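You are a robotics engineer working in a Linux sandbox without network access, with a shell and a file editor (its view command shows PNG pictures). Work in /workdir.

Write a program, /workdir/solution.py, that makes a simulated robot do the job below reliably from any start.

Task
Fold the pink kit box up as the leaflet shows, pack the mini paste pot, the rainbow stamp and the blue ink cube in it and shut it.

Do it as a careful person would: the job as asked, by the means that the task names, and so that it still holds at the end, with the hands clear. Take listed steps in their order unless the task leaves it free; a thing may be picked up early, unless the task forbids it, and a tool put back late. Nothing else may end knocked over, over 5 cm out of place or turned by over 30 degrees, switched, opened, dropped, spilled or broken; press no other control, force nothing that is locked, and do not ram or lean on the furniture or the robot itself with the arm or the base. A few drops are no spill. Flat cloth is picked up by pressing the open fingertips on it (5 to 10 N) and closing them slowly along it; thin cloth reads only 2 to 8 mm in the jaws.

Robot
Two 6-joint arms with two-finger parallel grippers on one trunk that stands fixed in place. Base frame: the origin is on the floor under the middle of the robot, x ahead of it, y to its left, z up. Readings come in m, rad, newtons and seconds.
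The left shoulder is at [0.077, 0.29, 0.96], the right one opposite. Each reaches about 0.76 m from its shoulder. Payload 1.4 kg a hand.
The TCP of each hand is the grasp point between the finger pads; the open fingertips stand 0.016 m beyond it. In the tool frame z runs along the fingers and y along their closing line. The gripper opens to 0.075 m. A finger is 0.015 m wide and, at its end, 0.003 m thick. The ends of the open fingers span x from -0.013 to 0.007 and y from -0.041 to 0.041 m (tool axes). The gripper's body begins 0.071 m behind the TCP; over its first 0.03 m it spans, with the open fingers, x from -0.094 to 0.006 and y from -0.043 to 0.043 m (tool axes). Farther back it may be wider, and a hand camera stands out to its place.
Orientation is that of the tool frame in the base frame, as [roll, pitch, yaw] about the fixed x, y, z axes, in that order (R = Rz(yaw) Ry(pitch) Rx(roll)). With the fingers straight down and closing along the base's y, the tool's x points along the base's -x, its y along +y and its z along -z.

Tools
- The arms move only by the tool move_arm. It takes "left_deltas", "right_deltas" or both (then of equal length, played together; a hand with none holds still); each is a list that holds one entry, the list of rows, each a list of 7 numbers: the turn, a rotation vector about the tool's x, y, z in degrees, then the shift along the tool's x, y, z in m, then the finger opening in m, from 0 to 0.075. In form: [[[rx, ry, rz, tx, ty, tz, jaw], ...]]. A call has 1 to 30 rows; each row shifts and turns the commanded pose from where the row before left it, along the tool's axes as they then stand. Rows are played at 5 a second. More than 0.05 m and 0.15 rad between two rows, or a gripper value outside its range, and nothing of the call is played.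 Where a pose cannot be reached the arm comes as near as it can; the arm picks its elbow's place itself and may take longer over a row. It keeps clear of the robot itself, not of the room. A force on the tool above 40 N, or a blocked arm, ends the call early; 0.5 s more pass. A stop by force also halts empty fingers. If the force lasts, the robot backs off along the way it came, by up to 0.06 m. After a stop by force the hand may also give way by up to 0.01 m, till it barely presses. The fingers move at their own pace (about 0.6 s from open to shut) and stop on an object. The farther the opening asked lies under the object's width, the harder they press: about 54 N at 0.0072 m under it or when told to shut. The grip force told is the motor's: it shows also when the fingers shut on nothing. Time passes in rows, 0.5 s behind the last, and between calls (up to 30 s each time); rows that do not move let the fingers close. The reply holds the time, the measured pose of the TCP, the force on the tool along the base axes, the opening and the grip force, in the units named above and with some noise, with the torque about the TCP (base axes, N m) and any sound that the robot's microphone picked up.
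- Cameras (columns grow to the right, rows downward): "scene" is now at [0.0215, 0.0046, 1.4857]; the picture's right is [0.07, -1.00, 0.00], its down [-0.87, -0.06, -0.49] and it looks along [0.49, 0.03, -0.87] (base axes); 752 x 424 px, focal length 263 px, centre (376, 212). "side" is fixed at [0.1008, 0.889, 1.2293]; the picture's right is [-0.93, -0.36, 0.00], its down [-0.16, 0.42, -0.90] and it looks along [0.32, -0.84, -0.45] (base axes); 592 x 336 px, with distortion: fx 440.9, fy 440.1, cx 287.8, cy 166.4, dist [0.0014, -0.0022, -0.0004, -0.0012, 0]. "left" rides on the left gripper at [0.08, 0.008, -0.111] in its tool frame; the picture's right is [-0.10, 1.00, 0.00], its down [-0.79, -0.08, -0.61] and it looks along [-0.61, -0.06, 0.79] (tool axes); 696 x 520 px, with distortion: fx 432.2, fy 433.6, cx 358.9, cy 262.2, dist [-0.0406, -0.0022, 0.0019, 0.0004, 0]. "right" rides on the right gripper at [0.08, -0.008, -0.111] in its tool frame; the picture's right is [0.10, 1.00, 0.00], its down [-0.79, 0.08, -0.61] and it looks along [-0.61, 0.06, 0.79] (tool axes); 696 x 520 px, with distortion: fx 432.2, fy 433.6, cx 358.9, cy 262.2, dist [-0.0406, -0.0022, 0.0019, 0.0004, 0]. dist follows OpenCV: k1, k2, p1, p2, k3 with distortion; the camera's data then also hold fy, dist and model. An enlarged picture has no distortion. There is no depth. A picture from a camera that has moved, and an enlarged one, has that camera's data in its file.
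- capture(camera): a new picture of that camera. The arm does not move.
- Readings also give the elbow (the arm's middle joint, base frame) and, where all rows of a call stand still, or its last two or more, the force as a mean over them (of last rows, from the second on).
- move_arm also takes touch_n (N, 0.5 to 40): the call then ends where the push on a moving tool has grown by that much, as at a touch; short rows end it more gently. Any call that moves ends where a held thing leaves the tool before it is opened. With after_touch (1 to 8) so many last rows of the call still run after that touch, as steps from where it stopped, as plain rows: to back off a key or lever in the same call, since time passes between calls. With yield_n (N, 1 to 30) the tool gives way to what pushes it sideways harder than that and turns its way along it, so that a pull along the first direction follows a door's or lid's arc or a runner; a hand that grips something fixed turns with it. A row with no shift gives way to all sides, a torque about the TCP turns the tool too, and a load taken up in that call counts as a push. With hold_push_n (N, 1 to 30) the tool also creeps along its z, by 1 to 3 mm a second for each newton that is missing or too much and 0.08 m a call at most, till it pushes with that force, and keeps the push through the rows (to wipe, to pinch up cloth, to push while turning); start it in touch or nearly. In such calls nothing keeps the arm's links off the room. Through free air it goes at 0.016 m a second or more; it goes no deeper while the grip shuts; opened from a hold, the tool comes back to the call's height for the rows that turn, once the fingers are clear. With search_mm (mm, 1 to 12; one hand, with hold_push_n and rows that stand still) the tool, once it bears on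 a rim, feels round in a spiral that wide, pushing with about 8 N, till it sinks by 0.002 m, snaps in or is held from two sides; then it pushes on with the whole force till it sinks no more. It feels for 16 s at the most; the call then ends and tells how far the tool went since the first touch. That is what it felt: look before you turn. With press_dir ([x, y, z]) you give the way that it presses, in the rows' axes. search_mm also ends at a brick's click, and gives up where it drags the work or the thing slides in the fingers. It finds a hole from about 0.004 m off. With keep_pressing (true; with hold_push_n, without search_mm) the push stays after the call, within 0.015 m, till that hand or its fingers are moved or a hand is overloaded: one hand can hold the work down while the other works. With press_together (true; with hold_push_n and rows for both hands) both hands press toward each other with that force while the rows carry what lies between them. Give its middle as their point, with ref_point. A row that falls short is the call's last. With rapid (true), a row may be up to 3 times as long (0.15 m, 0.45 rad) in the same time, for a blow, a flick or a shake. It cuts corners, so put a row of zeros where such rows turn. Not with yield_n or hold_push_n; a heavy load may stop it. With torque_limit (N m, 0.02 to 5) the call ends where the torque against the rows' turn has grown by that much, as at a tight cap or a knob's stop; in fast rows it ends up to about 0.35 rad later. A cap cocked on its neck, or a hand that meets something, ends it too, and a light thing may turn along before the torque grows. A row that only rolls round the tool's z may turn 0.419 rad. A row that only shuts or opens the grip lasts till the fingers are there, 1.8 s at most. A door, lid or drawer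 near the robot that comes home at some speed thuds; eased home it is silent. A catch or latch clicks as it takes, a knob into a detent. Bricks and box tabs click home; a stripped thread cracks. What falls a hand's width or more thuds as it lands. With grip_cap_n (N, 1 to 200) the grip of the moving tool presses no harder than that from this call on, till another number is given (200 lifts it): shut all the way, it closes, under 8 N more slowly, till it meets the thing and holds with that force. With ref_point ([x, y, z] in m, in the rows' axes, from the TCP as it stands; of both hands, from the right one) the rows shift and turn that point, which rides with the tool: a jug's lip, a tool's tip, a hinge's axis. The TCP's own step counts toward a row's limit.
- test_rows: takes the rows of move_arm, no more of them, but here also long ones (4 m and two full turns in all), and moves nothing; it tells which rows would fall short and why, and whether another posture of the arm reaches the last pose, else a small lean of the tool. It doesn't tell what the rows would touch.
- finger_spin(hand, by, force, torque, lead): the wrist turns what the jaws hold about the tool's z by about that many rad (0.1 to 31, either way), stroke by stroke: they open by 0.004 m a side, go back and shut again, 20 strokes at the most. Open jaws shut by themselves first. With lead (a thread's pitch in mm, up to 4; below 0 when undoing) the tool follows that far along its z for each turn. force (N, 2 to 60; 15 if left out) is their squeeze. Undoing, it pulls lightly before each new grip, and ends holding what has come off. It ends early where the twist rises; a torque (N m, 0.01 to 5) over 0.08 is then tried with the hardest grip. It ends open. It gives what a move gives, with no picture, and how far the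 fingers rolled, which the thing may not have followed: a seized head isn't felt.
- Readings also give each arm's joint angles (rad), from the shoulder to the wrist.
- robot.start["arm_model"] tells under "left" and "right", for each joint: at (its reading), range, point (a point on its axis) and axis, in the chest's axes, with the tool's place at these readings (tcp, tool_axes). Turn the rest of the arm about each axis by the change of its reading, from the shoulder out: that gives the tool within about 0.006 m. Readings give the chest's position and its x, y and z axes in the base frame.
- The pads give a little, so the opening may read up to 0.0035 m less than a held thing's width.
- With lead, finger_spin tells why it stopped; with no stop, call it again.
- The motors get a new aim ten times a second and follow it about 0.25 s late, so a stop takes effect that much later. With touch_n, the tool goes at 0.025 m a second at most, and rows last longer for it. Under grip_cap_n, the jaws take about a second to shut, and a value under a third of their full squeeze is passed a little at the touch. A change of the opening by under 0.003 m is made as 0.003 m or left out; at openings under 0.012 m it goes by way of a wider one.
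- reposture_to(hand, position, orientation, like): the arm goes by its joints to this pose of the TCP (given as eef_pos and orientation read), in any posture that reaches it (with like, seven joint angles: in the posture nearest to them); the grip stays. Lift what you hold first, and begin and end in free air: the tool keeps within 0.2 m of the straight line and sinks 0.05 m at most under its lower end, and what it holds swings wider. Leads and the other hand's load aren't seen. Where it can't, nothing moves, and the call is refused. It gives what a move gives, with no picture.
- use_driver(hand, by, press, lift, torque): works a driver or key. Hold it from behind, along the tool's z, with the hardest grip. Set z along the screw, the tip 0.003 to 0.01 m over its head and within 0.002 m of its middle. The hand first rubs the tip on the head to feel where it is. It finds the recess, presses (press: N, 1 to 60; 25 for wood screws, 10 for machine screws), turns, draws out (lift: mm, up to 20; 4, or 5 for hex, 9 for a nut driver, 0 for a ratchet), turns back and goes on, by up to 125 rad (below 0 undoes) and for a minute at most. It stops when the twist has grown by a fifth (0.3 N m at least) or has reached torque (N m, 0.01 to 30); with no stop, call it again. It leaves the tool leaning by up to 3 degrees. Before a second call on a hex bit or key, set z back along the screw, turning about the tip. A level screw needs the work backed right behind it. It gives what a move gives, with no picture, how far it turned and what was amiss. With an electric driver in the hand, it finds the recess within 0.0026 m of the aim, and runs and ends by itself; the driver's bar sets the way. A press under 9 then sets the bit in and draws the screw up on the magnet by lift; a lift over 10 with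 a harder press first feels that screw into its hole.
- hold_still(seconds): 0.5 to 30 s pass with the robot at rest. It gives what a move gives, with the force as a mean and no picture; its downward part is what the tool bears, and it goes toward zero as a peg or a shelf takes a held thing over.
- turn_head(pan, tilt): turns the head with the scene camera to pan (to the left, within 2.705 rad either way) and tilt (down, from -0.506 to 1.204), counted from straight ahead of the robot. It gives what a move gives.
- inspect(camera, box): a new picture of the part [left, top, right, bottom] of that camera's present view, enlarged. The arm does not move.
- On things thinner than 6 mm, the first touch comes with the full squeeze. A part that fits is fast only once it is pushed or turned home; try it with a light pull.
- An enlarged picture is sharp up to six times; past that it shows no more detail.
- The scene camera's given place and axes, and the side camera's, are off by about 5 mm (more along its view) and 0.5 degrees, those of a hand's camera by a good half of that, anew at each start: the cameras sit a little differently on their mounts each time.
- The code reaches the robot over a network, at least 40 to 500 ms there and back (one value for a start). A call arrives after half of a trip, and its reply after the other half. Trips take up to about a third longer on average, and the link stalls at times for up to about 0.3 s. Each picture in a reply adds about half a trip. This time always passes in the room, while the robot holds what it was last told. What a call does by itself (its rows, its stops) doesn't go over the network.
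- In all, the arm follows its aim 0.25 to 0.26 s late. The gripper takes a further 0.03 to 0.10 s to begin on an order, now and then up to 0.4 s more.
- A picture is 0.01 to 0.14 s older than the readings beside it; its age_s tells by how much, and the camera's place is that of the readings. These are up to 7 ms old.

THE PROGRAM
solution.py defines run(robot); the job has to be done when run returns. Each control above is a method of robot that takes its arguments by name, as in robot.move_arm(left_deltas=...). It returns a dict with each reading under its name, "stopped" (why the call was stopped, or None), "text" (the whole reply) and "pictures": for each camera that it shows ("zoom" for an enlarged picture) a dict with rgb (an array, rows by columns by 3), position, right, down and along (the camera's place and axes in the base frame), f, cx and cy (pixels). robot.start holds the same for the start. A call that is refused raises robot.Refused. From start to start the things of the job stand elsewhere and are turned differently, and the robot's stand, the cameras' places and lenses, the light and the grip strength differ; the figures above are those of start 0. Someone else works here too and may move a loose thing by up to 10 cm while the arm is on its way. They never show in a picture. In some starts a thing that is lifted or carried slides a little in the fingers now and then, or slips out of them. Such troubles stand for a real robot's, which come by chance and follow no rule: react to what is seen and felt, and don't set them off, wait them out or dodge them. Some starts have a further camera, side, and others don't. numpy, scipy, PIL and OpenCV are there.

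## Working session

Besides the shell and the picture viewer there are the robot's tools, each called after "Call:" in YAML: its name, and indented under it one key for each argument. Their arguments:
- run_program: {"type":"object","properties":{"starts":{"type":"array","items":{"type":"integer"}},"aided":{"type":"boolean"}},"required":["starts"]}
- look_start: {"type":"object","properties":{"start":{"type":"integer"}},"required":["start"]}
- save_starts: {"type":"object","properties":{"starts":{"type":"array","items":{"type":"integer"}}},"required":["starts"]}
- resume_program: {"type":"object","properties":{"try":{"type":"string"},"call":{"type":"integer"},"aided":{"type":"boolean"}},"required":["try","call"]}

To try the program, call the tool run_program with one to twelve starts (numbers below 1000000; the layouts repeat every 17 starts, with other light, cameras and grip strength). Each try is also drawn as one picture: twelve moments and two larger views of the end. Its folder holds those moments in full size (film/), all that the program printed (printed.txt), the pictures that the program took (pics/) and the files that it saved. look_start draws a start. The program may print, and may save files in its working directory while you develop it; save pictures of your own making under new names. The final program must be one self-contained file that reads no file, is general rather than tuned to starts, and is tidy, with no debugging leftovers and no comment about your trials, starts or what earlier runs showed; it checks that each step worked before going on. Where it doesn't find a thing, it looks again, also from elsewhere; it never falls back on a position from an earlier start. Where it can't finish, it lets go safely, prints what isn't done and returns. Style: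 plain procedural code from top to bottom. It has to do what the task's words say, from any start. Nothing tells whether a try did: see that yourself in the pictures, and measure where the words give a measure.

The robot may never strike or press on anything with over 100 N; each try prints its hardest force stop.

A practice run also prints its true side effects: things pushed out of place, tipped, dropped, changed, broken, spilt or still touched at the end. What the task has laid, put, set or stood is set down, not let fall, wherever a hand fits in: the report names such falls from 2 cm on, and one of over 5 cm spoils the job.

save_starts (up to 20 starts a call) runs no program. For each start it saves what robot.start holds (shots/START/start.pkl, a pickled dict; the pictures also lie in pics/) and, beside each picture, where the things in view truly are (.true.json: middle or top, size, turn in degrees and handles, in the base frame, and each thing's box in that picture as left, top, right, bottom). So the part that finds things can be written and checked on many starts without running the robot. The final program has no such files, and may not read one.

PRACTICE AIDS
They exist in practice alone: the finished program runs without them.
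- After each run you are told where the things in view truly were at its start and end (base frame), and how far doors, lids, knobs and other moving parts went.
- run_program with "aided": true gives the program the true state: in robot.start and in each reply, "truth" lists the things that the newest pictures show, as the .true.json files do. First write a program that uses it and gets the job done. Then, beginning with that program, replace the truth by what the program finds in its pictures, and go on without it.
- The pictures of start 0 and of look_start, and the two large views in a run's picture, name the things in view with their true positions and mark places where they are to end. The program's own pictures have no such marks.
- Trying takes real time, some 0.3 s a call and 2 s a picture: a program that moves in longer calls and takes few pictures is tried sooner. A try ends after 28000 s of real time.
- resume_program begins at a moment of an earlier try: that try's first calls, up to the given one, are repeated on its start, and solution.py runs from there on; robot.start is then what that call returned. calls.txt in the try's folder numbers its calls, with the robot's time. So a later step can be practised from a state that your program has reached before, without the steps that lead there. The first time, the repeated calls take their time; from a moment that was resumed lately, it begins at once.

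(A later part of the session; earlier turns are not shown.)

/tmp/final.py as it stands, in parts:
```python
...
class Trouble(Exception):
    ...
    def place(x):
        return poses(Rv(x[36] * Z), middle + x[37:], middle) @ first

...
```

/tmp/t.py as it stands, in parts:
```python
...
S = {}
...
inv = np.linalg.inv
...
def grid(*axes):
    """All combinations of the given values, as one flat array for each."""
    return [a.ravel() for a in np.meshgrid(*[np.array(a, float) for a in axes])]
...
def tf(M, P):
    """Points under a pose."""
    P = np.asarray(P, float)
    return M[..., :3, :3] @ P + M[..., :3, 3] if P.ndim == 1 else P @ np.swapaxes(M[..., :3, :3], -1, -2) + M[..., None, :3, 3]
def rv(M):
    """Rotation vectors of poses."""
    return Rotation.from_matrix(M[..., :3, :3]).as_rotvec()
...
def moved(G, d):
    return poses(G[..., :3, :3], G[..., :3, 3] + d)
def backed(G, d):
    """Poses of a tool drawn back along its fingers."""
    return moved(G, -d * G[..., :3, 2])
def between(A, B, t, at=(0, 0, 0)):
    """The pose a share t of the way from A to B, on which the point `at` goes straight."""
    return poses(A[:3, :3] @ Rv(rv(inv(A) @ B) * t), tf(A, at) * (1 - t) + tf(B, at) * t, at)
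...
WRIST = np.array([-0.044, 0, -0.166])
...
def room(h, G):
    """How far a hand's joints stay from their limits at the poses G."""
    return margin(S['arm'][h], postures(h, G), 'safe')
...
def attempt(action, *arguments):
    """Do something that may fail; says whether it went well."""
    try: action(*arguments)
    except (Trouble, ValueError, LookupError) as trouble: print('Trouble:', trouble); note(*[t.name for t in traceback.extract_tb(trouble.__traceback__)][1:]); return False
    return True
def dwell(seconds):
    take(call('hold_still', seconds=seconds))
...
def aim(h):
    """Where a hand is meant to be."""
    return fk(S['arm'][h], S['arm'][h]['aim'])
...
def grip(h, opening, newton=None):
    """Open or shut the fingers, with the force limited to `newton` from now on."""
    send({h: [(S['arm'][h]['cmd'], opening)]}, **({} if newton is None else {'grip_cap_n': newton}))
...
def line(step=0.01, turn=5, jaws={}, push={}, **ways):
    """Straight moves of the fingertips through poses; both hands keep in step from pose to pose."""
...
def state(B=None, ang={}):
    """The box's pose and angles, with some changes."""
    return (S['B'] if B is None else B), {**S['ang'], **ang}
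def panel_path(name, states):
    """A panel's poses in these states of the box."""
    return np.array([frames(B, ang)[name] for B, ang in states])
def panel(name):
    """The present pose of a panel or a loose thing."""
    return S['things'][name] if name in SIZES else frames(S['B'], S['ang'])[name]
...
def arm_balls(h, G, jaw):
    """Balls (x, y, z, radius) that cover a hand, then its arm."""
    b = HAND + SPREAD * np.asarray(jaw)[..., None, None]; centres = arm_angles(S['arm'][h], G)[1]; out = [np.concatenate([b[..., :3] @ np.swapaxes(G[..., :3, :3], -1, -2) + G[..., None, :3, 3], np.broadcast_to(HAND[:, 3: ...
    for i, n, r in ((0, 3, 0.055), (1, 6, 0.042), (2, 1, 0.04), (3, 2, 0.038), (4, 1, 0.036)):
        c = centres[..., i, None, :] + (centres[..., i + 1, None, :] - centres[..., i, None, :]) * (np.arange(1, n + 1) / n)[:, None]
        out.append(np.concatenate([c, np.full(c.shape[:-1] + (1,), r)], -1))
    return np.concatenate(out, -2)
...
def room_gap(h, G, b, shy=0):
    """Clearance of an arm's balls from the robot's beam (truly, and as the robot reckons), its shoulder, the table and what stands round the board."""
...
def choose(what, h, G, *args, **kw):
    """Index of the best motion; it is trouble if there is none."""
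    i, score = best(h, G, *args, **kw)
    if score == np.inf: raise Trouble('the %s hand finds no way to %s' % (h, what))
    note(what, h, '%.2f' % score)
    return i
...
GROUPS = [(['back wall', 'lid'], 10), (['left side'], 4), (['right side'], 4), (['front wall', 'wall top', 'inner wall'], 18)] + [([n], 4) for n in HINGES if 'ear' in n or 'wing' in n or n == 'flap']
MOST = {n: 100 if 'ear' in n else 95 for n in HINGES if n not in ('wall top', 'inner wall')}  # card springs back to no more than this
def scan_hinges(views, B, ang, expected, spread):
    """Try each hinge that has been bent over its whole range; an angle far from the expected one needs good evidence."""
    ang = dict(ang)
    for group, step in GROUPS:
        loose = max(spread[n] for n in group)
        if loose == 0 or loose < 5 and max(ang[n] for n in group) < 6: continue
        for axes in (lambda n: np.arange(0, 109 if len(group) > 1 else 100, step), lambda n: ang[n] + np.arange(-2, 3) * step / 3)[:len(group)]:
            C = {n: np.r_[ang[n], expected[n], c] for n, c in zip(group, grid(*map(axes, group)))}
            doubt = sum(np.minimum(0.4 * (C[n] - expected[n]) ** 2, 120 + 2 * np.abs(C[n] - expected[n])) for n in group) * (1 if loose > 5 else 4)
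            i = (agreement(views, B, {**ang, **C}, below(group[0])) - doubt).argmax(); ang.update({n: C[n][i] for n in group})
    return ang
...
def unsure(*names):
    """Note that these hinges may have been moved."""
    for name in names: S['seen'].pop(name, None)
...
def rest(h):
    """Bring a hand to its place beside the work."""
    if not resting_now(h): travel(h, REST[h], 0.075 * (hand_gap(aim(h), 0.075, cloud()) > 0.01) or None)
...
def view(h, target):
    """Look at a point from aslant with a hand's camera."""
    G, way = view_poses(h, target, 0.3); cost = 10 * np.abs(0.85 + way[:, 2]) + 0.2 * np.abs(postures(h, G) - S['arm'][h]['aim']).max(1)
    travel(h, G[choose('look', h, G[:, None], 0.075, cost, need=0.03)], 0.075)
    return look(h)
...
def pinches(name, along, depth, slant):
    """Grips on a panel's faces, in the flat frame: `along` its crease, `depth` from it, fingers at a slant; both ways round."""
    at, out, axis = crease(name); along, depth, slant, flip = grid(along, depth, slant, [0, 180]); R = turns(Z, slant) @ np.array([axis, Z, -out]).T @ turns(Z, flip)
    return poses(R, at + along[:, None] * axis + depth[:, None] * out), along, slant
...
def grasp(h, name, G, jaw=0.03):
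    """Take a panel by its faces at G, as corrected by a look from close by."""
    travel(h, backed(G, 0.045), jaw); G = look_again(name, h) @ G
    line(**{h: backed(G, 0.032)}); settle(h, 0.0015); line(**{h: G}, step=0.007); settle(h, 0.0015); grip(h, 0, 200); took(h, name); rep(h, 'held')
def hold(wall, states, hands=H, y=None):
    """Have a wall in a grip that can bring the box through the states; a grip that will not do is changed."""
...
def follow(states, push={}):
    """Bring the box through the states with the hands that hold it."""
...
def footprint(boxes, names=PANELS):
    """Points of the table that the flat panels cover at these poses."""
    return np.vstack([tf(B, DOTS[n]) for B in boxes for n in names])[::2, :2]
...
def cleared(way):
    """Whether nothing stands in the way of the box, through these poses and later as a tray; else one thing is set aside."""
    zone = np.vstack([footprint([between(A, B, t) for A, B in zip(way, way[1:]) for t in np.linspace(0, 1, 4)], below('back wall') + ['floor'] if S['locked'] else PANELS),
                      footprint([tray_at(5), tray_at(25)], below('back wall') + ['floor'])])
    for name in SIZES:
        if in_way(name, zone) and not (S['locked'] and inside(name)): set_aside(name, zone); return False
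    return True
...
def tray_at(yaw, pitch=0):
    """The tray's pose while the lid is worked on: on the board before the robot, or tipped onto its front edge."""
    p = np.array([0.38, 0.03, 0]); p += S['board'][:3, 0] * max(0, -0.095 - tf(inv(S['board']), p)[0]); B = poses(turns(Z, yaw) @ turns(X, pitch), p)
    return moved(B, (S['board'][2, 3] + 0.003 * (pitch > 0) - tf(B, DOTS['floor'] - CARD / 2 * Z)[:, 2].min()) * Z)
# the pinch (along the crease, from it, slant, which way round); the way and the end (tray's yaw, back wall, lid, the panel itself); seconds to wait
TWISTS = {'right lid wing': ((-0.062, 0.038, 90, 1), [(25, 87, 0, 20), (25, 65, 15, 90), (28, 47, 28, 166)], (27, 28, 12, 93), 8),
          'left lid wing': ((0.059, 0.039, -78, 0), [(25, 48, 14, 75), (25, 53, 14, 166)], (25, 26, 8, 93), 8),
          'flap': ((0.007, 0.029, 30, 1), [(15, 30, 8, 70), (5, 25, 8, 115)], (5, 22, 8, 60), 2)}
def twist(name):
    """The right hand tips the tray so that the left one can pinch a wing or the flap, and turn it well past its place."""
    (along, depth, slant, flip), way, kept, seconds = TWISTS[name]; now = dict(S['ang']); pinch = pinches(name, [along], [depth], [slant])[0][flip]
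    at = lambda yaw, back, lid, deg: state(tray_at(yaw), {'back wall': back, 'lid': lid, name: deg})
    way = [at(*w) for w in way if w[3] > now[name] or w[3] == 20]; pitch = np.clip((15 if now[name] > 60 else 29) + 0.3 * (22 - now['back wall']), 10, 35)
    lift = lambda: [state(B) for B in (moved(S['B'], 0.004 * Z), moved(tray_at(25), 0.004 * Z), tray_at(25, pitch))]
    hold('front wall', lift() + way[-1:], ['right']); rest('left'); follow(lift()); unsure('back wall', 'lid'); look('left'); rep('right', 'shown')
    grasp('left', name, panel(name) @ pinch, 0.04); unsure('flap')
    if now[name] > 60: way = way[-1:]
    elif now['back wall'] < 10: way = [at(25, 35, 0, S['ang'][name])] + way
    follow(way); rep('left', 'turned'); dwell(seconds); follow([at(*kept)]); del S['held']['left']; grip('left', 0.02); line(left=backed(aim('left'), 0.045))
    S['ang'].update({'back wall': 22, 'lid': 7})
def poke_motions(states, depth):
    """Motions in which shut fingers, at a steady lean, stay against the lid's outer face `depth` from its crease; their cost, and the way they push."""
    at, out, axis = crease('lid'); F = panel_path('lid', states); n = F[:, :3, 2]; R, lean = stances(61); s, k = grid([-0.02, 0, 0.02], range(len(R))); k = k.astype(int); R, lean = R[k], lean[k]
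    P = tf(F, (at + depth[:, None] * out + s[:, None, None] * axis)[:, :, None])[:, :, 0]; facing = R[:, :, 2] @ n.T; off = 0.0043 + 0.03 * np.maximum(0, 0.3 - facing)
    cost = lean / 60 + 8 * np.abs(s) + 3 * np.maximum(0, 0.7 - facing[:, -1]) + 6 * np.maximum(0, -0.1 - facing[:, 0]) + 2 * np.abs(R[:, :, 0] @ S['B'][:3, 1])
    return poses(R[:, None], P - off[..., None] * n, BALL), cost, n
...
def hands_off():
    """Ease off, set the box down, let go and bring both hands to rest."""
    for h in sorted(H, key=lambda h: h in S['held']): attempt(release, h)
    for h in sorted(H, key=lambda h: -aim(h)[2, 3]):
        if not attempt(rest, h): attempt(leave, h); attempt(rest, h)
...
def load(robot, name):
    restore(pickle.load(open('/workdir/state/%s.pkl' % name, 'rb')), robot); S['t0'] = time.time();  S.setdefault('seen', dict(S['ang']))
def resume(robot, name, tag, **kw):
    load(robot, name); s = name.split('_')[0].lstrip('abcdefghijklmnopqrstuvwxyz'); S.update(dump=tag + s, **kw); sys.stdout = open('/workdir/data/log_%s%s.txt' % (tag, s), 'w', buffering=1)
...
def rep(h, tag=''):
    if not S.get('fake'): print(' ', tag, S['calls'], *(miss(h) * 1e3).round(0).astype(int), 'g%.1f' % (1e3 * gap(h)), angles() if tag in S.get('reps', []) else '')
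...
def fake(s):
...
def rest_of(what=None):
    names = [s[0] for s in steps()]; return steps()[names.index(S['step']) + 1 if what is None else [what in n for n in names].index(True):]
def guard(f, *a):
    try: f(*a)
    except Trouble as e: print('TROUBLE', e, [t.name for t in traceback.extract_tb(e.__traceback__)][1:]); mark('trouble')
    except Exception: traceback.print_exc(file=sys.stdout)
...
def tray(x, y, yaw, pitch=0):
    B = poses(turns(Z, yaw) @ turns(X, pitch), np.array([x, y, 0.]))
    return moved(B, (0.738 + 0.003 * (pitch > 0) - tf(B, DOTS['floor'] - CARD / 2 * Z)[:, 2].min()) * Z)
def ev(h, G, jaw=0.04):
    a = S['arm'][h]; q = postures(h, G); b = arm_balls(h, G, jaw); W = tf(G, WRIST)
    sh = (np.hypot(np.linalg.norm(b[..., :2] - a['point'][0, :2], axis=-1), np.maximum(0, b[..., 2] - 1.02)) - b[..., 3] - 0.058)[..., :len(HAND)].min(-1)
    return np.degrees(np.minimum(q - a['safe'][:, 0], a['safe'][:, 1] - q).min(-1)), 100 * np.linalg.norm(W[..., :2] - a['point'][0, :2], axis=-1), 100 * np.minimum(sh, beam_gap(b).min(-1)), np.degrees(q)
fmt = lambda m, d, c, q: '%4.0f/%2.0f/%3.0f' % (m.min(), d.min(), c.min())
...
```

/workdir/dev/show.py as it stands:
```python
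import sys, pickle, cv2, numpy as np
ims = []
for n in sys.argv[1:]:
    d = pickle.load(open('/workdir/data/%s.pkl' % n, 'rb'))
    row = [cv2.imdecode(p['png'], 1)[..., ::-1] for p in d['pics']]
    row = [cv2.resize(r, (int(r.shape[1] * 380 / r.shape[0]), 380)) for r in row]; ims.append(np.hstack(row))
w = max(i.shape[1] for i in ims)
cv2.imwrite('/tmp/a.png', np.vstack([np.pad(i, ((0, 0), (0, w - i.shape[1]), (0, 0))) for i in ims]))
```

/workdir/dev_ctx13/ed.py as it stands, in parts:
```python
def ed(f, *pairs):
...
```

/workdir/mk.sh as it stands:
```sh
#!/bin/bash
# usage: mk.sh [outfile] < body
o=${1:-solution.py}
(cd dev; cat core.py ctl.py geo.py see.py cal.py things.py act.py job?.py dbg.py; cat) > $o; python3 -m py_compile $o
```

View /tmp/a.png

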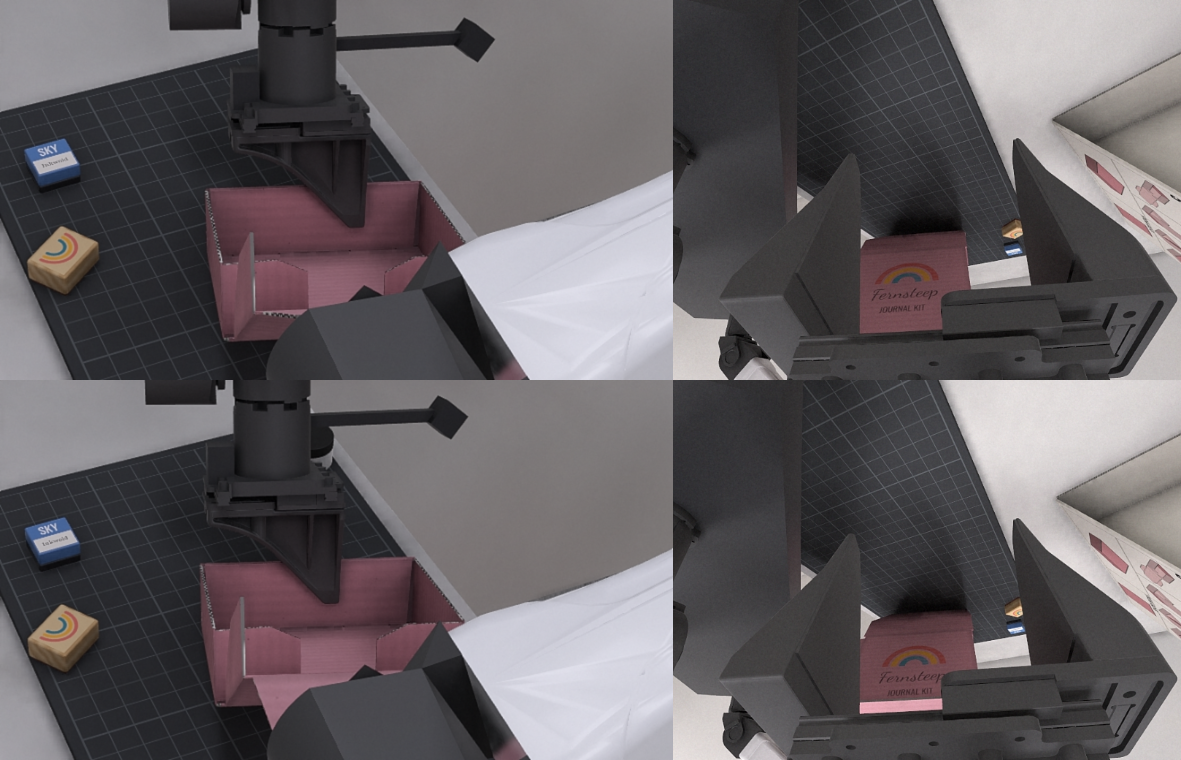

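```bash
cd /workdir; cat /tmp/pre.txt - > /tmp/b.txt <<'E'
x, y = 0.40, 0.0
for name, start, bw in (('right lid wing', 15, 0), ('right lid wing', 85, 18), ('left lid wing', 0, 16), ('left lid wing', 85, 16), ('flap', -5, 18), ('flap', 45, 18), ('flap', -60, 18)):
    (along, depth, slant, flip), way, kept, _ = TWISTS[name]; pinch = pinches(name, [along], [depth], [slant])[0][flip]; print(name, start)
    for back in (0, 0.045, 0.11):
        row = []
        for e in (20, 30, 40, 50, 60, 70, 80):
            G = panel_path(name, [state(tray(x, y, 25, e - bw - 2), {'back wall': bw, name: start})]) @ pinch; row.append(fmt(*ev('left', backed(G, back))))
        print('  %.3f' % back, *row)
def table(name, deg, lid, yaws, backs, back=0):
    (along, depth, slant, flip), *_ = TWISTS[name]; pinch = pinches(name, [along], [depth], [slant])[0][flip]; print(name, deg, 'lid', lid, 'backs', backs)
    for yaw in yaws:
        p = np.array([0.38, 0.03]) + (yaw - 5) / 20 * np.array([0.02, -0.03]); G = [panel_path(name, [state(tray(*p, yaw), {'back wall': b, 'lid': lid, name: deg})]) @ pinch for b in backs]
        print('  yaw', yaw, *[fmt(*ev('left', np.concatenate([g, backed(g, back)]))) for g in G])
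table('right lid wing', 20, 0, (15, 20, 25, 30), (75, 80, 87)); table('right lid wing', 166, 28, (25, 28, 31, 35), (35, 41, 47, 53)); table('right lid wing', 93, 12, (25, 27), (28, 35), 0.045)
table('left lid wing', 93, 8, (15, 20, 25), (26, 32, 38, 44), 0.045); table('flap', 115, 8, (5, 10), (15, 20, 25)); table('flap', 60, 8, (5,), (22, 28), 0.045)
E
./mk.sh /tmp/t.py < /tmp/b.txt; OMP_NUM_THREADS=1 python3 /tmp/t.py
```

```text
right lid wing 15
  0.000    9/34/ 10   20/34/ 14   31/35/ 14   27/37/ 14   10/40/ 13  -17/44/ 11  -20/49/ 11
  0.045   10/34/  9   19/34/ 13   27/34/ 14   16/36/ 14   -3/39/ 13  -21/43/ 12  -24/48/ 12
  0.110    6/35/  8    9/34/ 14    7/34/ 14   -3/35/ 14  -26/37/ 12  -27/42/ 12  -29/48/ 12
right lid wing 85
  0.000   10/27/ 13   22/27/ 14   34/29/ 14   37/32/ 14   20/36/ 14   -7/41/ 12  -20/47/ 11
  0.045   10/27/ 11   20/27/ 13   32/28/ 14   26/30/ 14    9/34/ 14  -21/40/ 12  -24/47/ 12
  0.110  -10/28/  9   16/27/ 13   15/27/ 14    8/28/ 14   -9/32/ 14  -26/38/ 13  -29/46/ 12
left lid wing 0
  0.000  -78/ 1/ -7  -41/ 4/ -7    7/ 7/ -3   27/12/  5   32/18/ 13   20/24/ 14    2/32/ 14
  0.045    1/ 4/ -7   -0/ 2/ -7   10/ 4/ -3   33/10/  5   23/16/ 12    9/23/ 14  -10/31/ 14
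  0.110   13/10/ -6   -4/ 7/ -6  -26/ 4/ -4   10/ 6/  4    7/13/ 12   -7/21/ 14  -39/30/ 13
left lid wing 85
  0.000   -0/10/ -1   17/13/  4   38/17/  5   33/23/  9   16/29/ 14   -6/37/ 14  -31/44/ 11
  0.045    9/ 9/ -1   24/11/  3   35/15/  4   22/21/  9    6/28/ 14  -27/36/ 13  -34/44/ 12
  0.110  -21/10/ -1    9/ 9/  1   16/12/  5    7/18/ 11  -11/26/ 14  -35/35/ 13  -38/44/ 12
flap -5
  0.000    4/16/ -2    2/15/  1   16/14/  3   34/16/  8   44/19/ 13   28/25/ 14    7/32/ 14
  0.045    4/15/ -5   11/14/ -4   22/12/ -1   39/13/  5   34/16/ 13   18/22/ 14   -6/30/ 14
  0.110   21/18/ -4   12/15/ -5    8/11/ -5   22/ 9/  5   19/12/ 13    3/19/ 14  -29/27/ 14
flap 45
  0.000    9/15/  2   27/17/  6   39/21/  9   18/26/ 14   -6/33/ 14  -43/40/ 11  -50/47/ 11
  0.045   12/12/  0   32/15/  4   27/19/  9    6/25/ 14  -20/33/ 14  -47/40/ 12  -53/48/ 11
  0.110   21/ 9/ -2   27/11/  3   10/17/ 11  -11/25/ 14  -47/33/ 13  -53/42/ 12  -58/51/ 11
flap -60
  0.000  -78/14/  0  -74/15/ -4  -81/14/ -4  -60/14/  4    2/15/  5   21/17/  9   41/21/ 13
  0.045  -68/13/ -4  -59/13/ -3  -58/13/ -4  -87/12/  1   -1/12/  2   20/13/  6   40/17/ 12
  0.110  -47/13/ -6  -24/14/ -6  -13/13/ -7  -18/12/ -5   -9/10/ -2   21/ 9/  4   35/11/ 11
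right lid wing 20 lid 0 backs (75, 80, 87)
  yaw 15   17/45/ 12   10/47/ 12  -12/49/ 10
  yaw 20   21/44/ 13   13/46/ 12   -2/48/ 10
  yaw 25   24/43/ 13   16/45/ 12    2/48/ 11
  yaw 30   27/42/ 13   19/44/ 13    4/47/ 11
right lid wing 166 lid 28 backs (35, 41, 47, 53)
  yaw 25   -2/24/ 14    2/27/ 14    6/30/ 14    9/32/ 14
  yaw 28    4/24/ 13    7/27/ 14   11/29/ 14   13/33/ 14
  yaw 31   10/24/ 13   13/26/ 14   15/29/ 14   18/33/ 14
  yaw 35   18/23/ 12   20/26/ 14   22/30/ 14   24/33/ 14
right lid wing 93 lid 12 backs (28, 35)
  yaw 25   32/26/ 14   40/28/ 14
  yaw 27   32/25/ 14   42/27/ 14
left lid wing 93 lid 8 backs (26, 32, 38, 44)
  yaw 15   26/18/  6   30/18/  9   35/20/  9   33/22/  9
  yaw 20   20/15/  5   27/17/  6   34/19/  6   36/21/  7
  yaw 25   16/13/  3   24/16/  3   33/18/  4   39/22/  6
flap 115 lid 8 backs (15, 20, 25)
  yaw 5   25/30/  7   21/31/  7   17/32/  8
  yaw 10   25/30/  5   21/31/  6   18/33/  7
flap 60 lid 8 backs (22, 28)
  yaw 5   38/24/  7   42/24/  7
```

```bash
cd /workdir; cp -r dev dev_ctx14; cd dev; cat ed.py; cat all.txt; python3 - <<'E'
from ed import ed
ed('job4',
   "p = np.array([0.38, 0.03, 0]); p +=", "p = np.array([0.38, 0.03, 0]) + np.clip(yaw - 5, 0, 20) * np.array([0.001, -0.0015, 0]); p +=",
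   "[(25, 87, 0, 20), (25, 65, 15, 90), (28, 47, 28, 166)], (27, 28, 12, 93), 8)", "[(28, 87, 0, 20), (28, 65, 15, 90), (31, 47, 28, 166)], (22, 30, 12, 93), 8)",
   "(25, 26, 8, 93), 8)", "(18, 32, 8, 93), 8)")
s = open('job4.py').read(); a, b = s.index('def twist(name):'), s.index('def poke_motions')
s = s[:a] + '''def roomiest(name, pinch, states, cost, back=0):
    """The state of the box in which the left hand best pinches a panel, and can be drawn `back` from it; its wrist keeps away from the arm's foot."""
    G = panel_path(name, states) @ pinch; G = np.stack([G, backed(G, back)], 1); away = np.linalg.norm((tf(G, WRIST) - S['arm']['left']['point'][0])[..., :2], axis=-1).min(1)
    return states[choose('turn the ' + name, 'left', G, 0.02, cost + 20 * np.maximum(0, 0.16 - away), np.zeros((1, 3)), rival=[])]
def twist(name):
    """The right hand tips the tray so that the left one can pinch a wing or the flap, and turn it well past its place."""
    (along, depth, slant, flip), way, kept, seconds = TWISTS[name]; now = dict(S['ang']); pinch = pinches(name, [along], [depth], [slant])[0][flip]
    more, higher = grid([0, -4, 4], [0, -4, 4, -8, -14]); pitches = np.arange(4, 58, 3)
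    tipped = lambda: roomiest(name, pinch, [state(tray_at(25, p)) for p in pitches], np.abs(pitches - 30) / 100, 0.045)
    def at(yaw, back, lid, deg, drawn=0):
        states = [state(tray_at(yaw + a), {'back wall': back + b, 'lid': lid, name: deg}) for a, b in zip(more, higher)]
        return roomiest(name, pinch, states, np.hypot(more, higher) / 10, drawn)
    lift = lambda: [state(moved(S['B'], 0.004 * Z)), state(moved(tray_at(25), 0.004 * Z)), tipped()]
    hold('front wall', lift() + [state(tray_at(25, 50)), at(*way[-1])], ['right']); rest('left'); follow(lift())
    unsure('back wall', 'lid'); view('left', tf(panel('lid'), [0, 0.24, 0])); rep('right', 'shown'); follow([tipped()])
    grasp('left', name, panel(name) @ pinch, 0.04); unsure('flap'); pinch = S['held']['left'][1]
    way = way[-1:] if now[name] > 60 else [(25, 38, 0, S['ang'][name])] * (now['back wall'] < 10) + [w for w in way if w[3] > now[name] or w[3] == 20]
    follow([at(*w) for w in way]); rep('left', 'turned'); dwell(seconds); follow([at(*kept, 0.045)])
    del S['held']['left']; grip('left', 0.02); line(left=backed(aim('left'), 0.045)); S['ang'].update({'back wall': 22, 'lid': 7})
''' + s[b:]
open('job4.py', 'w').write(s)
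ed('job1', "footprint([tray_at(5), tray_at(25)], below", "footprint([tray_at(5), tray_at(20), tray_at(35)], below")
ed('see', "MOST = {n:", "LEAST = {'back wall': -30, 'flap': -80}\nMOST = {n:", "np.arange(0, 109 if len(group) > 1 else 100, step)", "np.arange(LEAST.get(n, 0), 109 if len(group) > 1 else 100, step)")
E
cd ..; cat > /tmp/b.txt <<'E'
import glob
errs = [a['error'] for f in glob.glob('/workdir/state/[hij]*_[56]?.pkl') for a in pickle.load(open(f, 'rb'))['arm'].values()]; print(len(errs))
real_note = note; rng = np.random.default_rng(1)
def note(*a):
    if a[0].startswith('turn') or a[0] in ('hold', 'look'): out.append(str(a[-1])[:4])
for n, f in enumerate(sorted(glob.glob('/workdir/state/h*_[34]??.pkl') + glob.glob('/workdir/state/j*_4??.pkl'))):
    if pickle.load(open(f, 'rb'))['step'] != 'set the right back ear square': continue
    for k in range(2):
        fake(f.split('/')[-1][:-4]); out = []; a = S['arm']['left']; a['error'] = errs[rng.integers(len(errs))] * (1, -1.3)[k]
        for name in TWISTS:
            ok = attempt(twist, name); hands_off(); out.append('|'); S['ang'].update({'back wall': rng.uniform(12, 28), 'flap': -8 if name != 'flap' else 60})
        print(f.split('/')[-1], np.degrees(a['error'][3:6]).round(), tray_at(25)[:2, 3].round(2), *out)
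E
./mk.sh /tmp/t.py < /tmp/b.txt; OMP_NUM_THREADS=1 timeout 550 python3 /tmp/t.py
```

```text
def ed(f, *pairs):
    p='/workdir/dev/'+f+'.py'; s=open(p).read()
    for a,b in zip(pairs[::2],pairs[1::2]):
        if isinstance(a,tuple):
            i=s.index(a[0]); j=s.index(a[1],i+1) if a[1] else len(s); s=s[:i]+b+s[j:]
        else:
            assert s.count(a)==1,(f,a,s.count(a)); s=s.replace(a,b)
    open(p,'w').write(s)
def mark(w): print('+',end='')
for s in eval(sys.argv[1]):
    fake(s); S['verbose']=len(sys.argv)>2; t=time.time(); print('--',s,end=' '); S['tries']=2
    try: rest('left'); rest('right'); do_job(steps())
    except Trouble as e: print('TROUBLE',e)
    print('%.0fs'%(time.time()-t), S['rows'])
42
h0_399.pkl [-2. -1. -4.] [0.4 0. ] 0.36 0.52 0.33 0.36 1.60 0.36 1.44 1.19 0.53 0.52 0.41 | 0.03 0.41 0.30 0.03 1.54 0.03 0.41 0.41 0.41 | 0.38 0.77 0.30 0.38 1.57 0.38 0.41 0.77 0.41 |
h0_399.pkl [-3.  0.  2.] [0.4 0. ] 0.36 0.74 0.33 0.36 1.64 0.36 1.44 1.14 0.52 0.74 0.41 | 0.47 0.41 0.30 0.47 1.89 0.47 0.41 0.41 0.41 | 0.36 0.82 0.30 0.36 1.85 0.36 0.41 0.82 0.41 |
Trouble: the left hand finds no way to turn the right lid wing
h14_430.pkl [ 1.  0. -2.] [0.4 0. ] 0.36 0.52 0.30 0.36 1.65 0.36 | 0.36 0.41 0.30 0.36 1.49 0.36 0.41 0.41 0.41 | 0.40 0.74 0.30 0.40 1.68 0.40 0.41 0.74 0.41 |
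Trouble: the left hand finds no way to turn the right lid wing
h14_430.pkl [-2.  2.  0.] [0.4 0. ] 0.36 0.52 0.30 0.36 1.62 0.36 | 0.36 0.41 0.30 0.36 1.53 0.36 0.41 0.41 0.41 | 0.36 0.74 0.30 0.36 1.49 0.36 0.41 0.74 0.41 |
h15_496.pkl [ 0. -1.  2.] [0.4 0. ] 0.03 0.75 0.33 0.03 1.34 0.03 0.41 0.84 0.41 0.75 0.41 | 0.50 0.41 0.33 0.50 1.71 0.50 0.41 0.41 0.41 | 0.39 0.82 0.33 0.39 1.81 0.39 0.41 0.82 0.41 |
h15_496.pkl [0. 1. 3.] [0.4 0. ] 0.17 0.70 0.33 0.17 1.33 0.17 0.41 0.82 0.41 0.70 0.41 | 0.36 0.41 0.33 0.36 1.67 0.36 0.41 0.41 0.41 | 0.36 0.74 0.33 0.36 1.65 0.36 0.41 0.74 0.41 |
h1_396.pkl [ 4. -3.  2.] [0.4 0. ] 0.03 0.52 0.44 0.03 1.34 0.03 0.41 0.82 0.41 0.52 0.41 | 0.03 0.41 0.41 0.03 1.46 0.03 0.41 0.41 0.41 | 0.03 0.82 0.41 0.03 1.49 0.03 0.41 0.82 0.41 |
h1_396.pkl [ 3.  1. -0.] [0.4 0. ] 0.20 0.52 0.44 0.20 1.34 0.20 0.41 0.82 0.41 0.52 0.41 | 0.03 0.41 0.41 0.03 1.48 0.03 0.41 0.41 0.41 | 0.35 0.74 0.41 0.35 1.47 0.35 0.41 0.74 0.41 |
Trouble: the left hand finds no way to turn the right lid wing
h2_439.pkl [-0.  4. -3.] [0.4 0. ] 0.36 0.52 0.33 0.36 1.70 0.36 | 0.39 0.41 0.33 0.39 1.59 0.39 0.41 0.41 0.41 | 0.36 0.74 0.33 0.36 1.54 0.36 0.41 0.74 0.41 |
Trouble: the left hand finds no way to turn the right lid wing
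h2_439.pkl [-1. -0.  2.] [0.4 0. ] 0.36 0.59 0.33 0.36 1.57 0.36 | 0.36 0.41 0.33 0.36 1.61 0.36 0.41 0.41 0.41 | 0.05 0.80 0.33 0.05 1.46 0.05 0.41 0.80 0.41 |
h4_433.pkl [-0. -0.  1.] [0.4 0. ] 0.36 0.53 0.33 0.36 1.62 0.36 1.38 0.90 0.41 0.53 0.41 | 0.52 0.41 0.30 0.52 1.82 0.52 0.41 0.41 0.41 | 0.36 0.74 0.30 0.36 1.50 0.36 0.41 0.74 0.41 |
h4_433.pkl [ 2.  1. -0.] [0.4 0. ] 0.36 0.52 0.33 0.36 1.55 0.36 1.38 0.82 0.41 0.52 0.41 | 0.48 0.41 0.30 0.48 1.62 0.48 0.41 0.41 0.41 | 0.23 0.74 0.30 0.23 1.44 0.23 0.41 0.74 0.41 |
h5_437.pkl [-4. -1.  6.] [0.4 0. ] 0.03 1.31 0.33 0.03 1.34 0.03 0.41 1.42 0.71 1.31 0.41 | 0.46 0.41 0.30 0.46 1.92 0.46 0.41 0.41 0.41 | 0.03 0.82 0.30 0.03 1.55 0.03 0.41 0.82 0.41 |
h5_437.pkl [ 5. -2.  3.] [0.4 0. ] 0.03 0.52 0.33 0.03 1.29 0.03 0.41 0.82 0.41 0.52 0.41 | 0.50 0.41 0.30 0.50 1.54 0.50 0.41 0.41 0.41 | 0.09 0.82 0.30 0.09 1.44 0.09 0.41 0.82 0.41 |
h6_425.pkl [ 2. -1.  1.] [0.4 0. ] 0.03 0.52 0.33 0.03 1.27 0.03 0.41 0.82 0.41 0.52 0.41 | 0.22 0.41 0.30 0.22 1.42 0.22 0.41 0.41 0.41 | 0.04 0.77 0.30 0.04 1.42 0.04 0.41 0.77 0.41 |
h6_425.pkl [-2. -0. -1.] [0.4 0. ] 0.05 0.52 0.33 0.05 1.30 0.05 0.41 0.98 0.41 0.52 0.41 | 0.03 0.41 0.30 0.03 1.46 0.03 0.41 0.41 0.41 | 0.36 0.82 0.30 0.36 1.54 0.36 0.41 0.82 0.41 |
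h8_457.pkl [-4. -1.  6.] [0.4 0. ] 0.03 1.31 0.33 0.03 1.34 0.03 0.41 1.40 0.69 1.31 0.41 | 0.04 0.41 0.33 0.04 1.56 0.04 0.41 0.41 0.41 | 0.03 0.82 0.33 0.03 1.56 0.03 0.41 0.82 0.41 |
h8_457.pkl [ 0.  1. -3.] [0.4 0. ] 0.14 0.52 0.33 0.14 1.29 0.14 0.41 0.82 0.41 0.52 0.41 | 0.47 0.41 0.33 0.47 1.49 0.47 0.41 0.41 0.41 | 0.33 0.77 0.33 0.33 1.86 0.33 0.41 0.77 0.41 |
h9_465.pkl [ 1.  0. -2.] [0.4 0. ] 0.03 0.52 0.33 0.03 1.34 0.03 0.41 0.82 0.41 0.52 0.41 | 0.03 0.41 0.33 0.03 1.51 0.03 0.41 0.41 0.41 | 0.36 0.74 0.33 0.36 1.51 0.36 0.41 0.74 0.41 |
h9_465.pkl [ 0. -5.  4.] [0.4 0. ] 0.03 0.74 0.33 0.03 1.30 0.03 0.41 0.83 0.41 0.74 0.41 | 0.03 0.41 0.33 0.03 1.44 0.03 0.41 0.41 0.41 | 0.03 0.99 0.33 0.03 1.45 0.03 0.41 0.99 0.41 |
j11_466.pkl [3. 1. 1.] [0.4 0. ] 0.06 0.52 0.33 0.06 1.31 0.06 0.41 0.82 0.41 0.52 0.41 | 0.50 0.41 0.30 0.50 1.53 0.50 0.41 0.41 0.41 | 0.03 0.74 0.30 0.03 1.45 0.03 0.41 0.74 0.41 |
j11_466.pkl [-1. -0.  2.] [0.4 0. ] 0.08 0.59 0.33 0.08 1.31 0.08 0.41 0.89 0.41 0.59 0.41 | 0.38 0.41 0.30 0.38 1.44 0.38 0.41 0.41 0.41 | 0.37 0.80 0.30 0.37 1.74 0.37 0.41 0.80 0.41 |
Trouble: the left hand finds no way to turn the right lid wing
j16_455.pkl [-2. -1. -4.] [0.4 0. ] 0.36 0.52 0.33 0.36 1.63 0.36 | 0.50 0.41 0.33 0.50 1.51 0.50 0.41 0.41 0.41 | 0.03 0.77 0.33 0.03 1.56 0.03 0.41 0.77 0.41 |
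Trouble: the left hand finds no way to turn the right lid wing
j16_455.pkl [ 2.  1. -0.] [0.4 0. ] 0.36 0.52 0.33 0.36 1.59 0.36 | 0.40 0.41 0.33 0.40 1.67 0.40 0.41 0.41 0.41 | 0.07 0.74 0.33 0.07 1.49 0.07 0.41 0.74 0.41 |
j1_456.pkl [-0. -0.  1.] [0.4 0. ] 0.03 0.53 0.44 0.03 1.35 0.03 0.41 0.91 0.41 0.53 0.41 | 0.42 0.41 0.41 0.42 1.74 0.42 0.41 0.41 0.41 | 0.03 0.74 0.41 0.03 1.60 0.03 0.41 0.74 0.41 |
j1_456.pkl [-2. -0. -1.] [0.4 0. ] 0.06 0.52 0.44 0.06 1.35 0.06 0.41 1.04 0.43 0.52 0.41 | 0.12 0.41 0.41 0.12 1.50 0.12 0.41 0.41 0.41 | 0.36 0.82 0.41 0.36 1.51 0.36 0.41 0.82 0.41 |
j9_400.pkl [-4. -1.  6.] [0.4 0. ] 0.03 1.33 0.33 0.03 1.34 0.03 0.41 1.40 0.70 1.33 0.41 | 0.05 0.41 0.33 0.05 1.50 0.05 0.41 0.41 0.41 | 0.40 0.82 0.33 0.40 2.14 0.40 0.41 0.82 0.41 |
j9_400.pkl [ 1. -2. -1.] [0.4 0. ] 0.03 0.52 0.33 0.03 1.30 0.03 0.41 0.82 0.41 0.52 0.41 | 0.03 0.41 0.33 0.03 1.43 0.03 0.41 0.41 0.41 | 0.40 0.82 0.33 0.40 1.61 0.40 0.41 0.82 0.41 |
```

```bash
cd /workdir; cat > /tmp/b.txt <<'E'
fake('j16_455'); name = 'right lid wing'; (along, depth, slant, flip), way, kept, seconds = TWISTS[name]; pinch = pinches(name, [along], [depth], [slant])[0][flip]; h = 'left'; print(S['ang'], S['again'], S['board'][:3, 3], np.degrees(rv(S['board'])))
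for yaw, back, lid, deg in [(25, 38, 0, S['ang'][name]), (25, 30, 0, S['ang'][name])] + way + [kept]:
    G = panel_path(name, [state(tray_at(yaw), {'back wall': back, 'lid': lid, name: deg})]) @ pinch; b = arm_balls(h, G, 0.02); u = tf(inv(S['board']), b[0, :, :3]); r = b[0, :, 3]
    leaf = np.maximum(np.maximum(0.2 + 0.35 * u[:, 2] - u[:, 0], u[:, 2] - 0.27), np.maximum(u[:, 1] - 0.32, -0.38 - u[:, 1])) - r
    print(yaw, back, room(h, G), room_gap(h, G, b), leaf.min(), leaf.argmin(), u[leaf.argmin()], G[0, :3, 3])
E
./mk.sh /tmp/t.py < /tmp/b.txt; OMP_NUM_THREADS=1 timeout 550 python3 /tmp/t.py; python3 dev/show.py j16_0479 j16_0501
```

```text
{'floor': 0.0, 'front wall': 90, 'wall top': 90, 'inner wall': 90, 'back wall': 0.0, 'lid': 0.0, 'flap': 0.0, 'left side': 90, 'left front ear': 90, 'left back ear': 88.68885452215794, 'left lid wing': 0.0, 'right side': 90, 'right front ear': 90, 'right back ear': 97.4835180387446, 'right lid wing': 0.3293633365952556} 1 [0.3408 0.1053 0.739 ] [-0.      0.     43.7684]
25 38 [0.4319] [-0.0404] -0.04044820094769904 49 [0.2837 0.1591 0.2322] [0.4039 0.2649 0.8602]
25 30 [0.2861] [-0.0677] -0.06766974874630147 49 [0.295  0.1894 0.1865] [0.3975 0.2787 0.8376]
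28 87 [0.0795] [0.0922] 0.09219042543193412 9 [ 0.1936 -0.0927  0.2566] [0.4616 0.1253 0.9356]
28 65 [0.3783] [0.1119] 0.18001546734992901 0 [ 0.0798 -0.0496  0.1824] [0.4243 0.1194 0.9347]
31 47 [0.2547] [0.1241] 0.14557607970924932 35 [0.1386 0.0508 0.2919] [0.3584 0.1481 0.9186]
22 30 [0.5408] [0.0608] 0.06084885861087176 35 [0.1793 0.1941 0.1661] [0.388  0.2283 0.8899]
```

View /tmp/a.png

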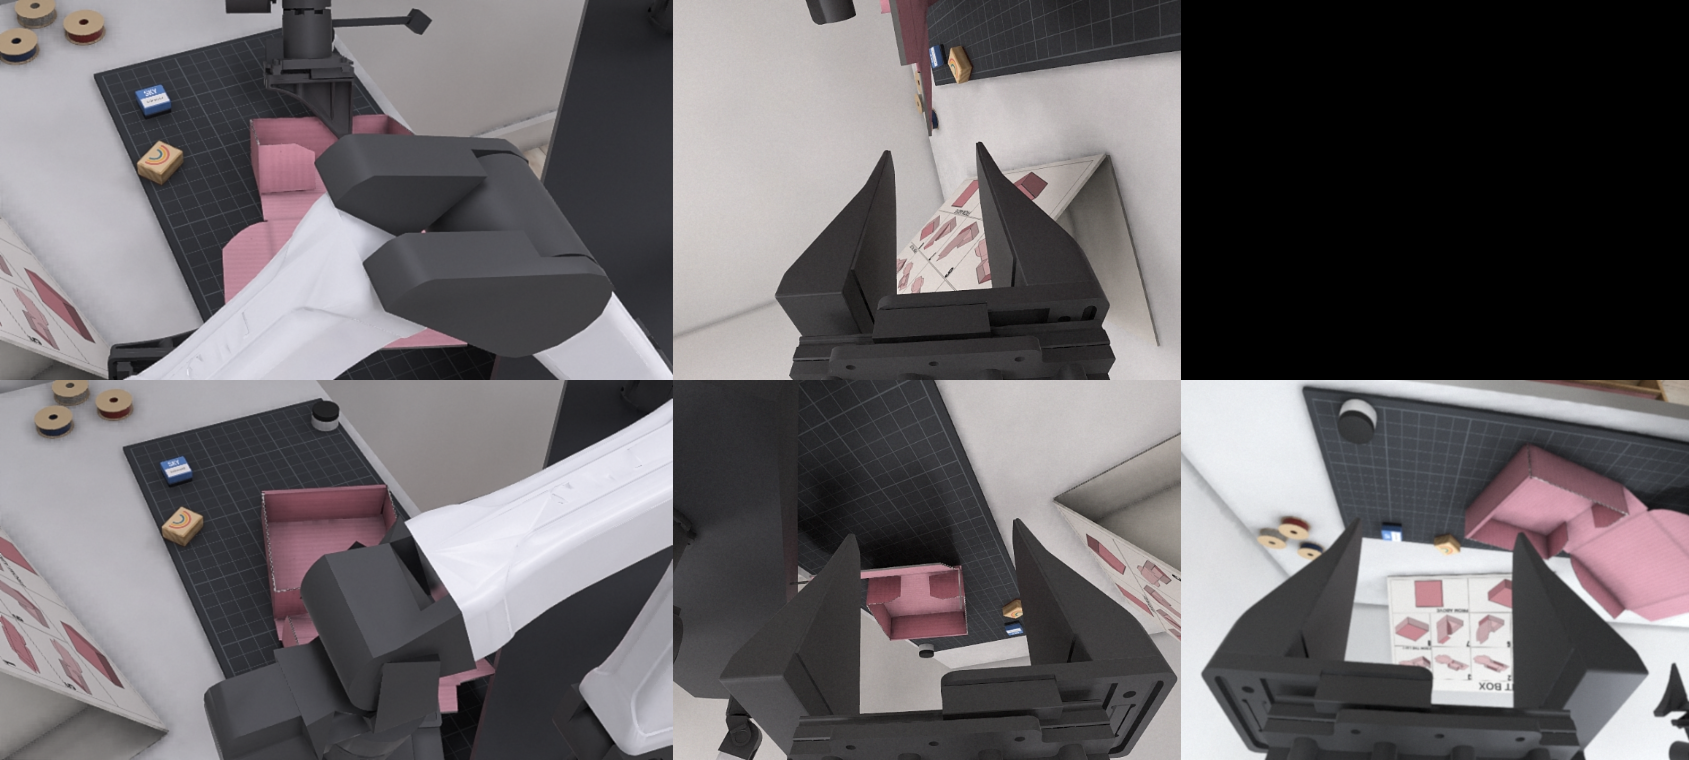

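```bash
cd /workdir; cat > /tmp/b.txt <<'E'
fake('j16_455'); name = 'right lid wing'; (along, depth, slant, flip), way, kept, seconds = TWISTS[name]; pinch = pinches(name, [along], [depth], [slant])[0][flip]; h = 'left'; S['again'] = 0
for p in (30, 36, 42):
  for mid in (None, 60):
    st = [(tray_at(25, p), 0)] + [(tray_at(27), mid)] * bool(mid) + [(tray_at(28), 83)]; out = []
    for (A, a), (B, b) in zip(st, st[1:]):
        for t in np.linspace(0, 1, 7 if not mid else 4):
            G = panel_path(name, [state(between(A, B, t), {'back wall': a + (b - a) * t, name: 0})]) @ pinch; out.append('%3.0f/%3.0f' % (np.degrees(room(h, G)[0]), 100 * room_gap(h, G, arm_balls(h, G, 0.02))[0]))
    print(p, mid, *out)
E
./mk.sh /tmp/t.py < /tmp/b.txt; OMP_NUM_THREADS=1 timeout 550 python3 /tmp/t.py
```

```text
30 None  17/ -3  26/  0  36/  3  38/  4  32/  5  26/  7  17/  8
30 60  17/ -3  27/ -0  38/  2  44/  3  44/  3  36/  5  27/  6  17/  8
36 None  23/  1  32/  3  37/  4  33/  5  29/  6  24/  7  17/  8
36 60  23/  1  32/  2  40/  3  44/  3  44/  3  36/  5  27/  6  17/  8
42 None  30/  3  33/  4  31/  5  29/  6  26/  7  22/  7  17/  8
42 60  30/  3  36/  3  41/  3  44/  3  44/  3  36/  5  27/  6  17/  8
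```

```bash
cd /workdir/dev; python3 - <<'E'
from ed import ed
ed('job4', ("    way = way[-1:] if now", "; rep('left', 'turned')"), "    follow([at(*w) for w in way if w[3] > now[name] + 10 or now['back wall'] < 10])")
E
cd ..; ./mk.sh <<'E'
def run(robot):
    resume(robot, {11: 'j11_466', 16: 'j16_455'}[11 if robot.start['time_s'] > 0 and abs(robot.start['head pan, tilt'][0] - PAN11) < 1e-6 else 16], 'k', reps=['shown', 'turned', 'pressed']); guard(do_job, rest_of())
E
grep -E "^(455|466) " runs/068_start1031/calls.txt runs/068_start1036/calls.txt; ./mk.sh <<'E'
def run(robot):
    resume(robot, 'j11_466', 'k', reps=['shown', 'turned', 'pressed']); guard(do_job, rest_of())
E
```

```text
runs/068_start1031/calls.txt:455 865.6 s hold_still
runs/068_start1031/calls.txt:466 882.6 s capture
runs/068_start1036/calls.txt:455 868.8 s capture
runs/068_start1036/calls.txt:466 885.0 s move_arm
```

Call:
resume_program:
  try: "068_start1031"
  call: 466
  aided: true

```text
start 1031: the program ran to its end; ended at 1307 s after 256 calls; force stops 0; side effects: none; picture: runs/069_start1031/film.png
truly, at the start (base frame, m): pink kit box middle [0.469, 0.011, 0.739], turned 2.0 degrees; mini paste pot middle [0.448, -0.245, 0.752], turned -18.0 degrees; pink kit box inside top [0.469, 0.012, 0.74], turned 2.0 degrees; rainbow stamp middle [0.382, -0.318, 0.749], turned 5.0 degrees; blue ink cube middle [0.657, -0.296, 0.746], turned 145.0 degrees; pink kit box left side middle [0.362, 0.007, 0.739], turned to -0.0 degrees (shut 90.0, open 0.0); pink kit box left back ear middle [0.359, 0.117, 0.739], turned to 0.0 degrees (shut 90.0, open 0.0); pink kit box left front ear middle [0.367, -0.104, 0.739], turned to -0.0 degrees (shut 90.0, open 0.0);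 pink kit box inner wall middle [0.476, -0.156, 0.739], turned to 0.0 degrees (shut 90.0, open 0.0); pink kit box wall top middle [0.475, -0.128, 0.739], turned to -0.0 degrees (shut 90.0, open 0.0); black project board middle [0.474, 0.023, 0.734], turned -88.0 degrees; pink kit box front wall middle [0.474, -0.099, 0.739], turned to -0.0 degrees (shut 90.0, open 0.0); pink kit box back wall middle [0.465, 0.122, 0.739], turned to -0.0 degrees (shut 90.0, open 0.0); pink kit box left lid wing middle [0.363, 0.229, 0.739], turned to 0.0 degrees (shut 90.0, open 0.0); pink kit box lid middle [0.461, 0.229, 0.739], turned to 0.0 degrees (shut 90.0, open 0.0); pink kit box right front ear middle [0.58, -0.096, 0.739], turned to -0.0 degrees (shut 90.0, open 0.0)
truly, at the end (base frame, m): pink kit box middle [0.38, 0.029, 0.739], turned 5.0 degrees; mini paste pot middle [0.343, 0.061, 0.754], turned -106.0 degrees; pink kit box inside top [0.38, 0.031, 0.74], turned 5.0 degrees; rainbow stamp middle [0.35, -0.004, 0.751], turned 5.0 degrees; blue ink cube middle [0.417, 0.014, 0.75], turned -86.0 degrees; pink kit box wall top middle [0.387, -0.053, 0.791], turned to 85.0 degrees (shut 90.0, open 0.0); pink kit box left front ear middle [0.336, -0.057, 0.765], turned to 89.6 degrees (shut 90.0, open 0.0); pink kit box front wall middle [0.387, -0.055, 0.765], turned to 89.5 degrees (shut 90.0, open 0.0); pink kit box inner wall middle [0.387, -0.05, 0.766], turned to 94.2 degrees (shut 90.0, open 0.0); pink kit box lid flap middle [0.387, -0.047, 0.763], turned to 86.4 degrees (shut 90.0, open 0.0); pink kit box right front ear middle [0.439, -0.048, 0.765], turned to 89.6 degrees (shut 90.0, open 0.0); pink kit box left side middle [0.299, 0.023, 0.765], turned to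 89.6 degrees (shut 90.0, open 0.0); pink kit box left lid wing middle [0.304, 0.025, 0.767], turned to 93.0 degrees (shut 90.0, open 0.0); pink kit box lid middle [0.38, 0.034, 0.788], turned to 93.6 degrees (shut 90.0, open 0.0); pink kit box left back ear middle [0.32, 0.107, 0.765], turned to 89.5 degrees (shut 90.0, open 0.0); pink kit box back wall middle [0.373, 0.114, 0.765], turned to 88.5 degrees (shut 90.0, open 0.0)
truly, parts that move: pink kit box left side turns from 90 (shut) to 0 (open) degrees: -0 at the start, -0 to 144.3 on the way, 89.6 at the end; pink kit box left back ear turns from 90 (shut) to 0 (open) degrees: 0 at the start, -7.9 to 152 on the way, 89.5 at the end; pink kit box left front ear turns from 90 (shut) to 0 (open) degrees: -0 at the start, -7.5 to 156.4 on the way, 89.6 at the end; pink kit box inner wall turns from 90 (shut) to 0 (open) degrees: 0 at the start, 0 to 104.1 on the way, 94.2 at the end; pink kit box wall top turns from 90 (shut) to 0 (open) degrees: -0 at the start, -0 to 93.8 on the way, 85 at the end; pink kit box front wall turns from 90 (shut) to 0 (open) degrees: -0 at the start, -0 to 91 on the way, 89.5 at the end; pink kit box back wall turns from 90 (shut) to 0 (open) degrees: -0 at the start, -0.8 to 90.5 on the way, 88.5 at the end; pink kit box left lid wing turns from 90 (shut) to 0 (open) degrees: 0 at the start, 0 to 159.6 on the way, 93 at the end
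```

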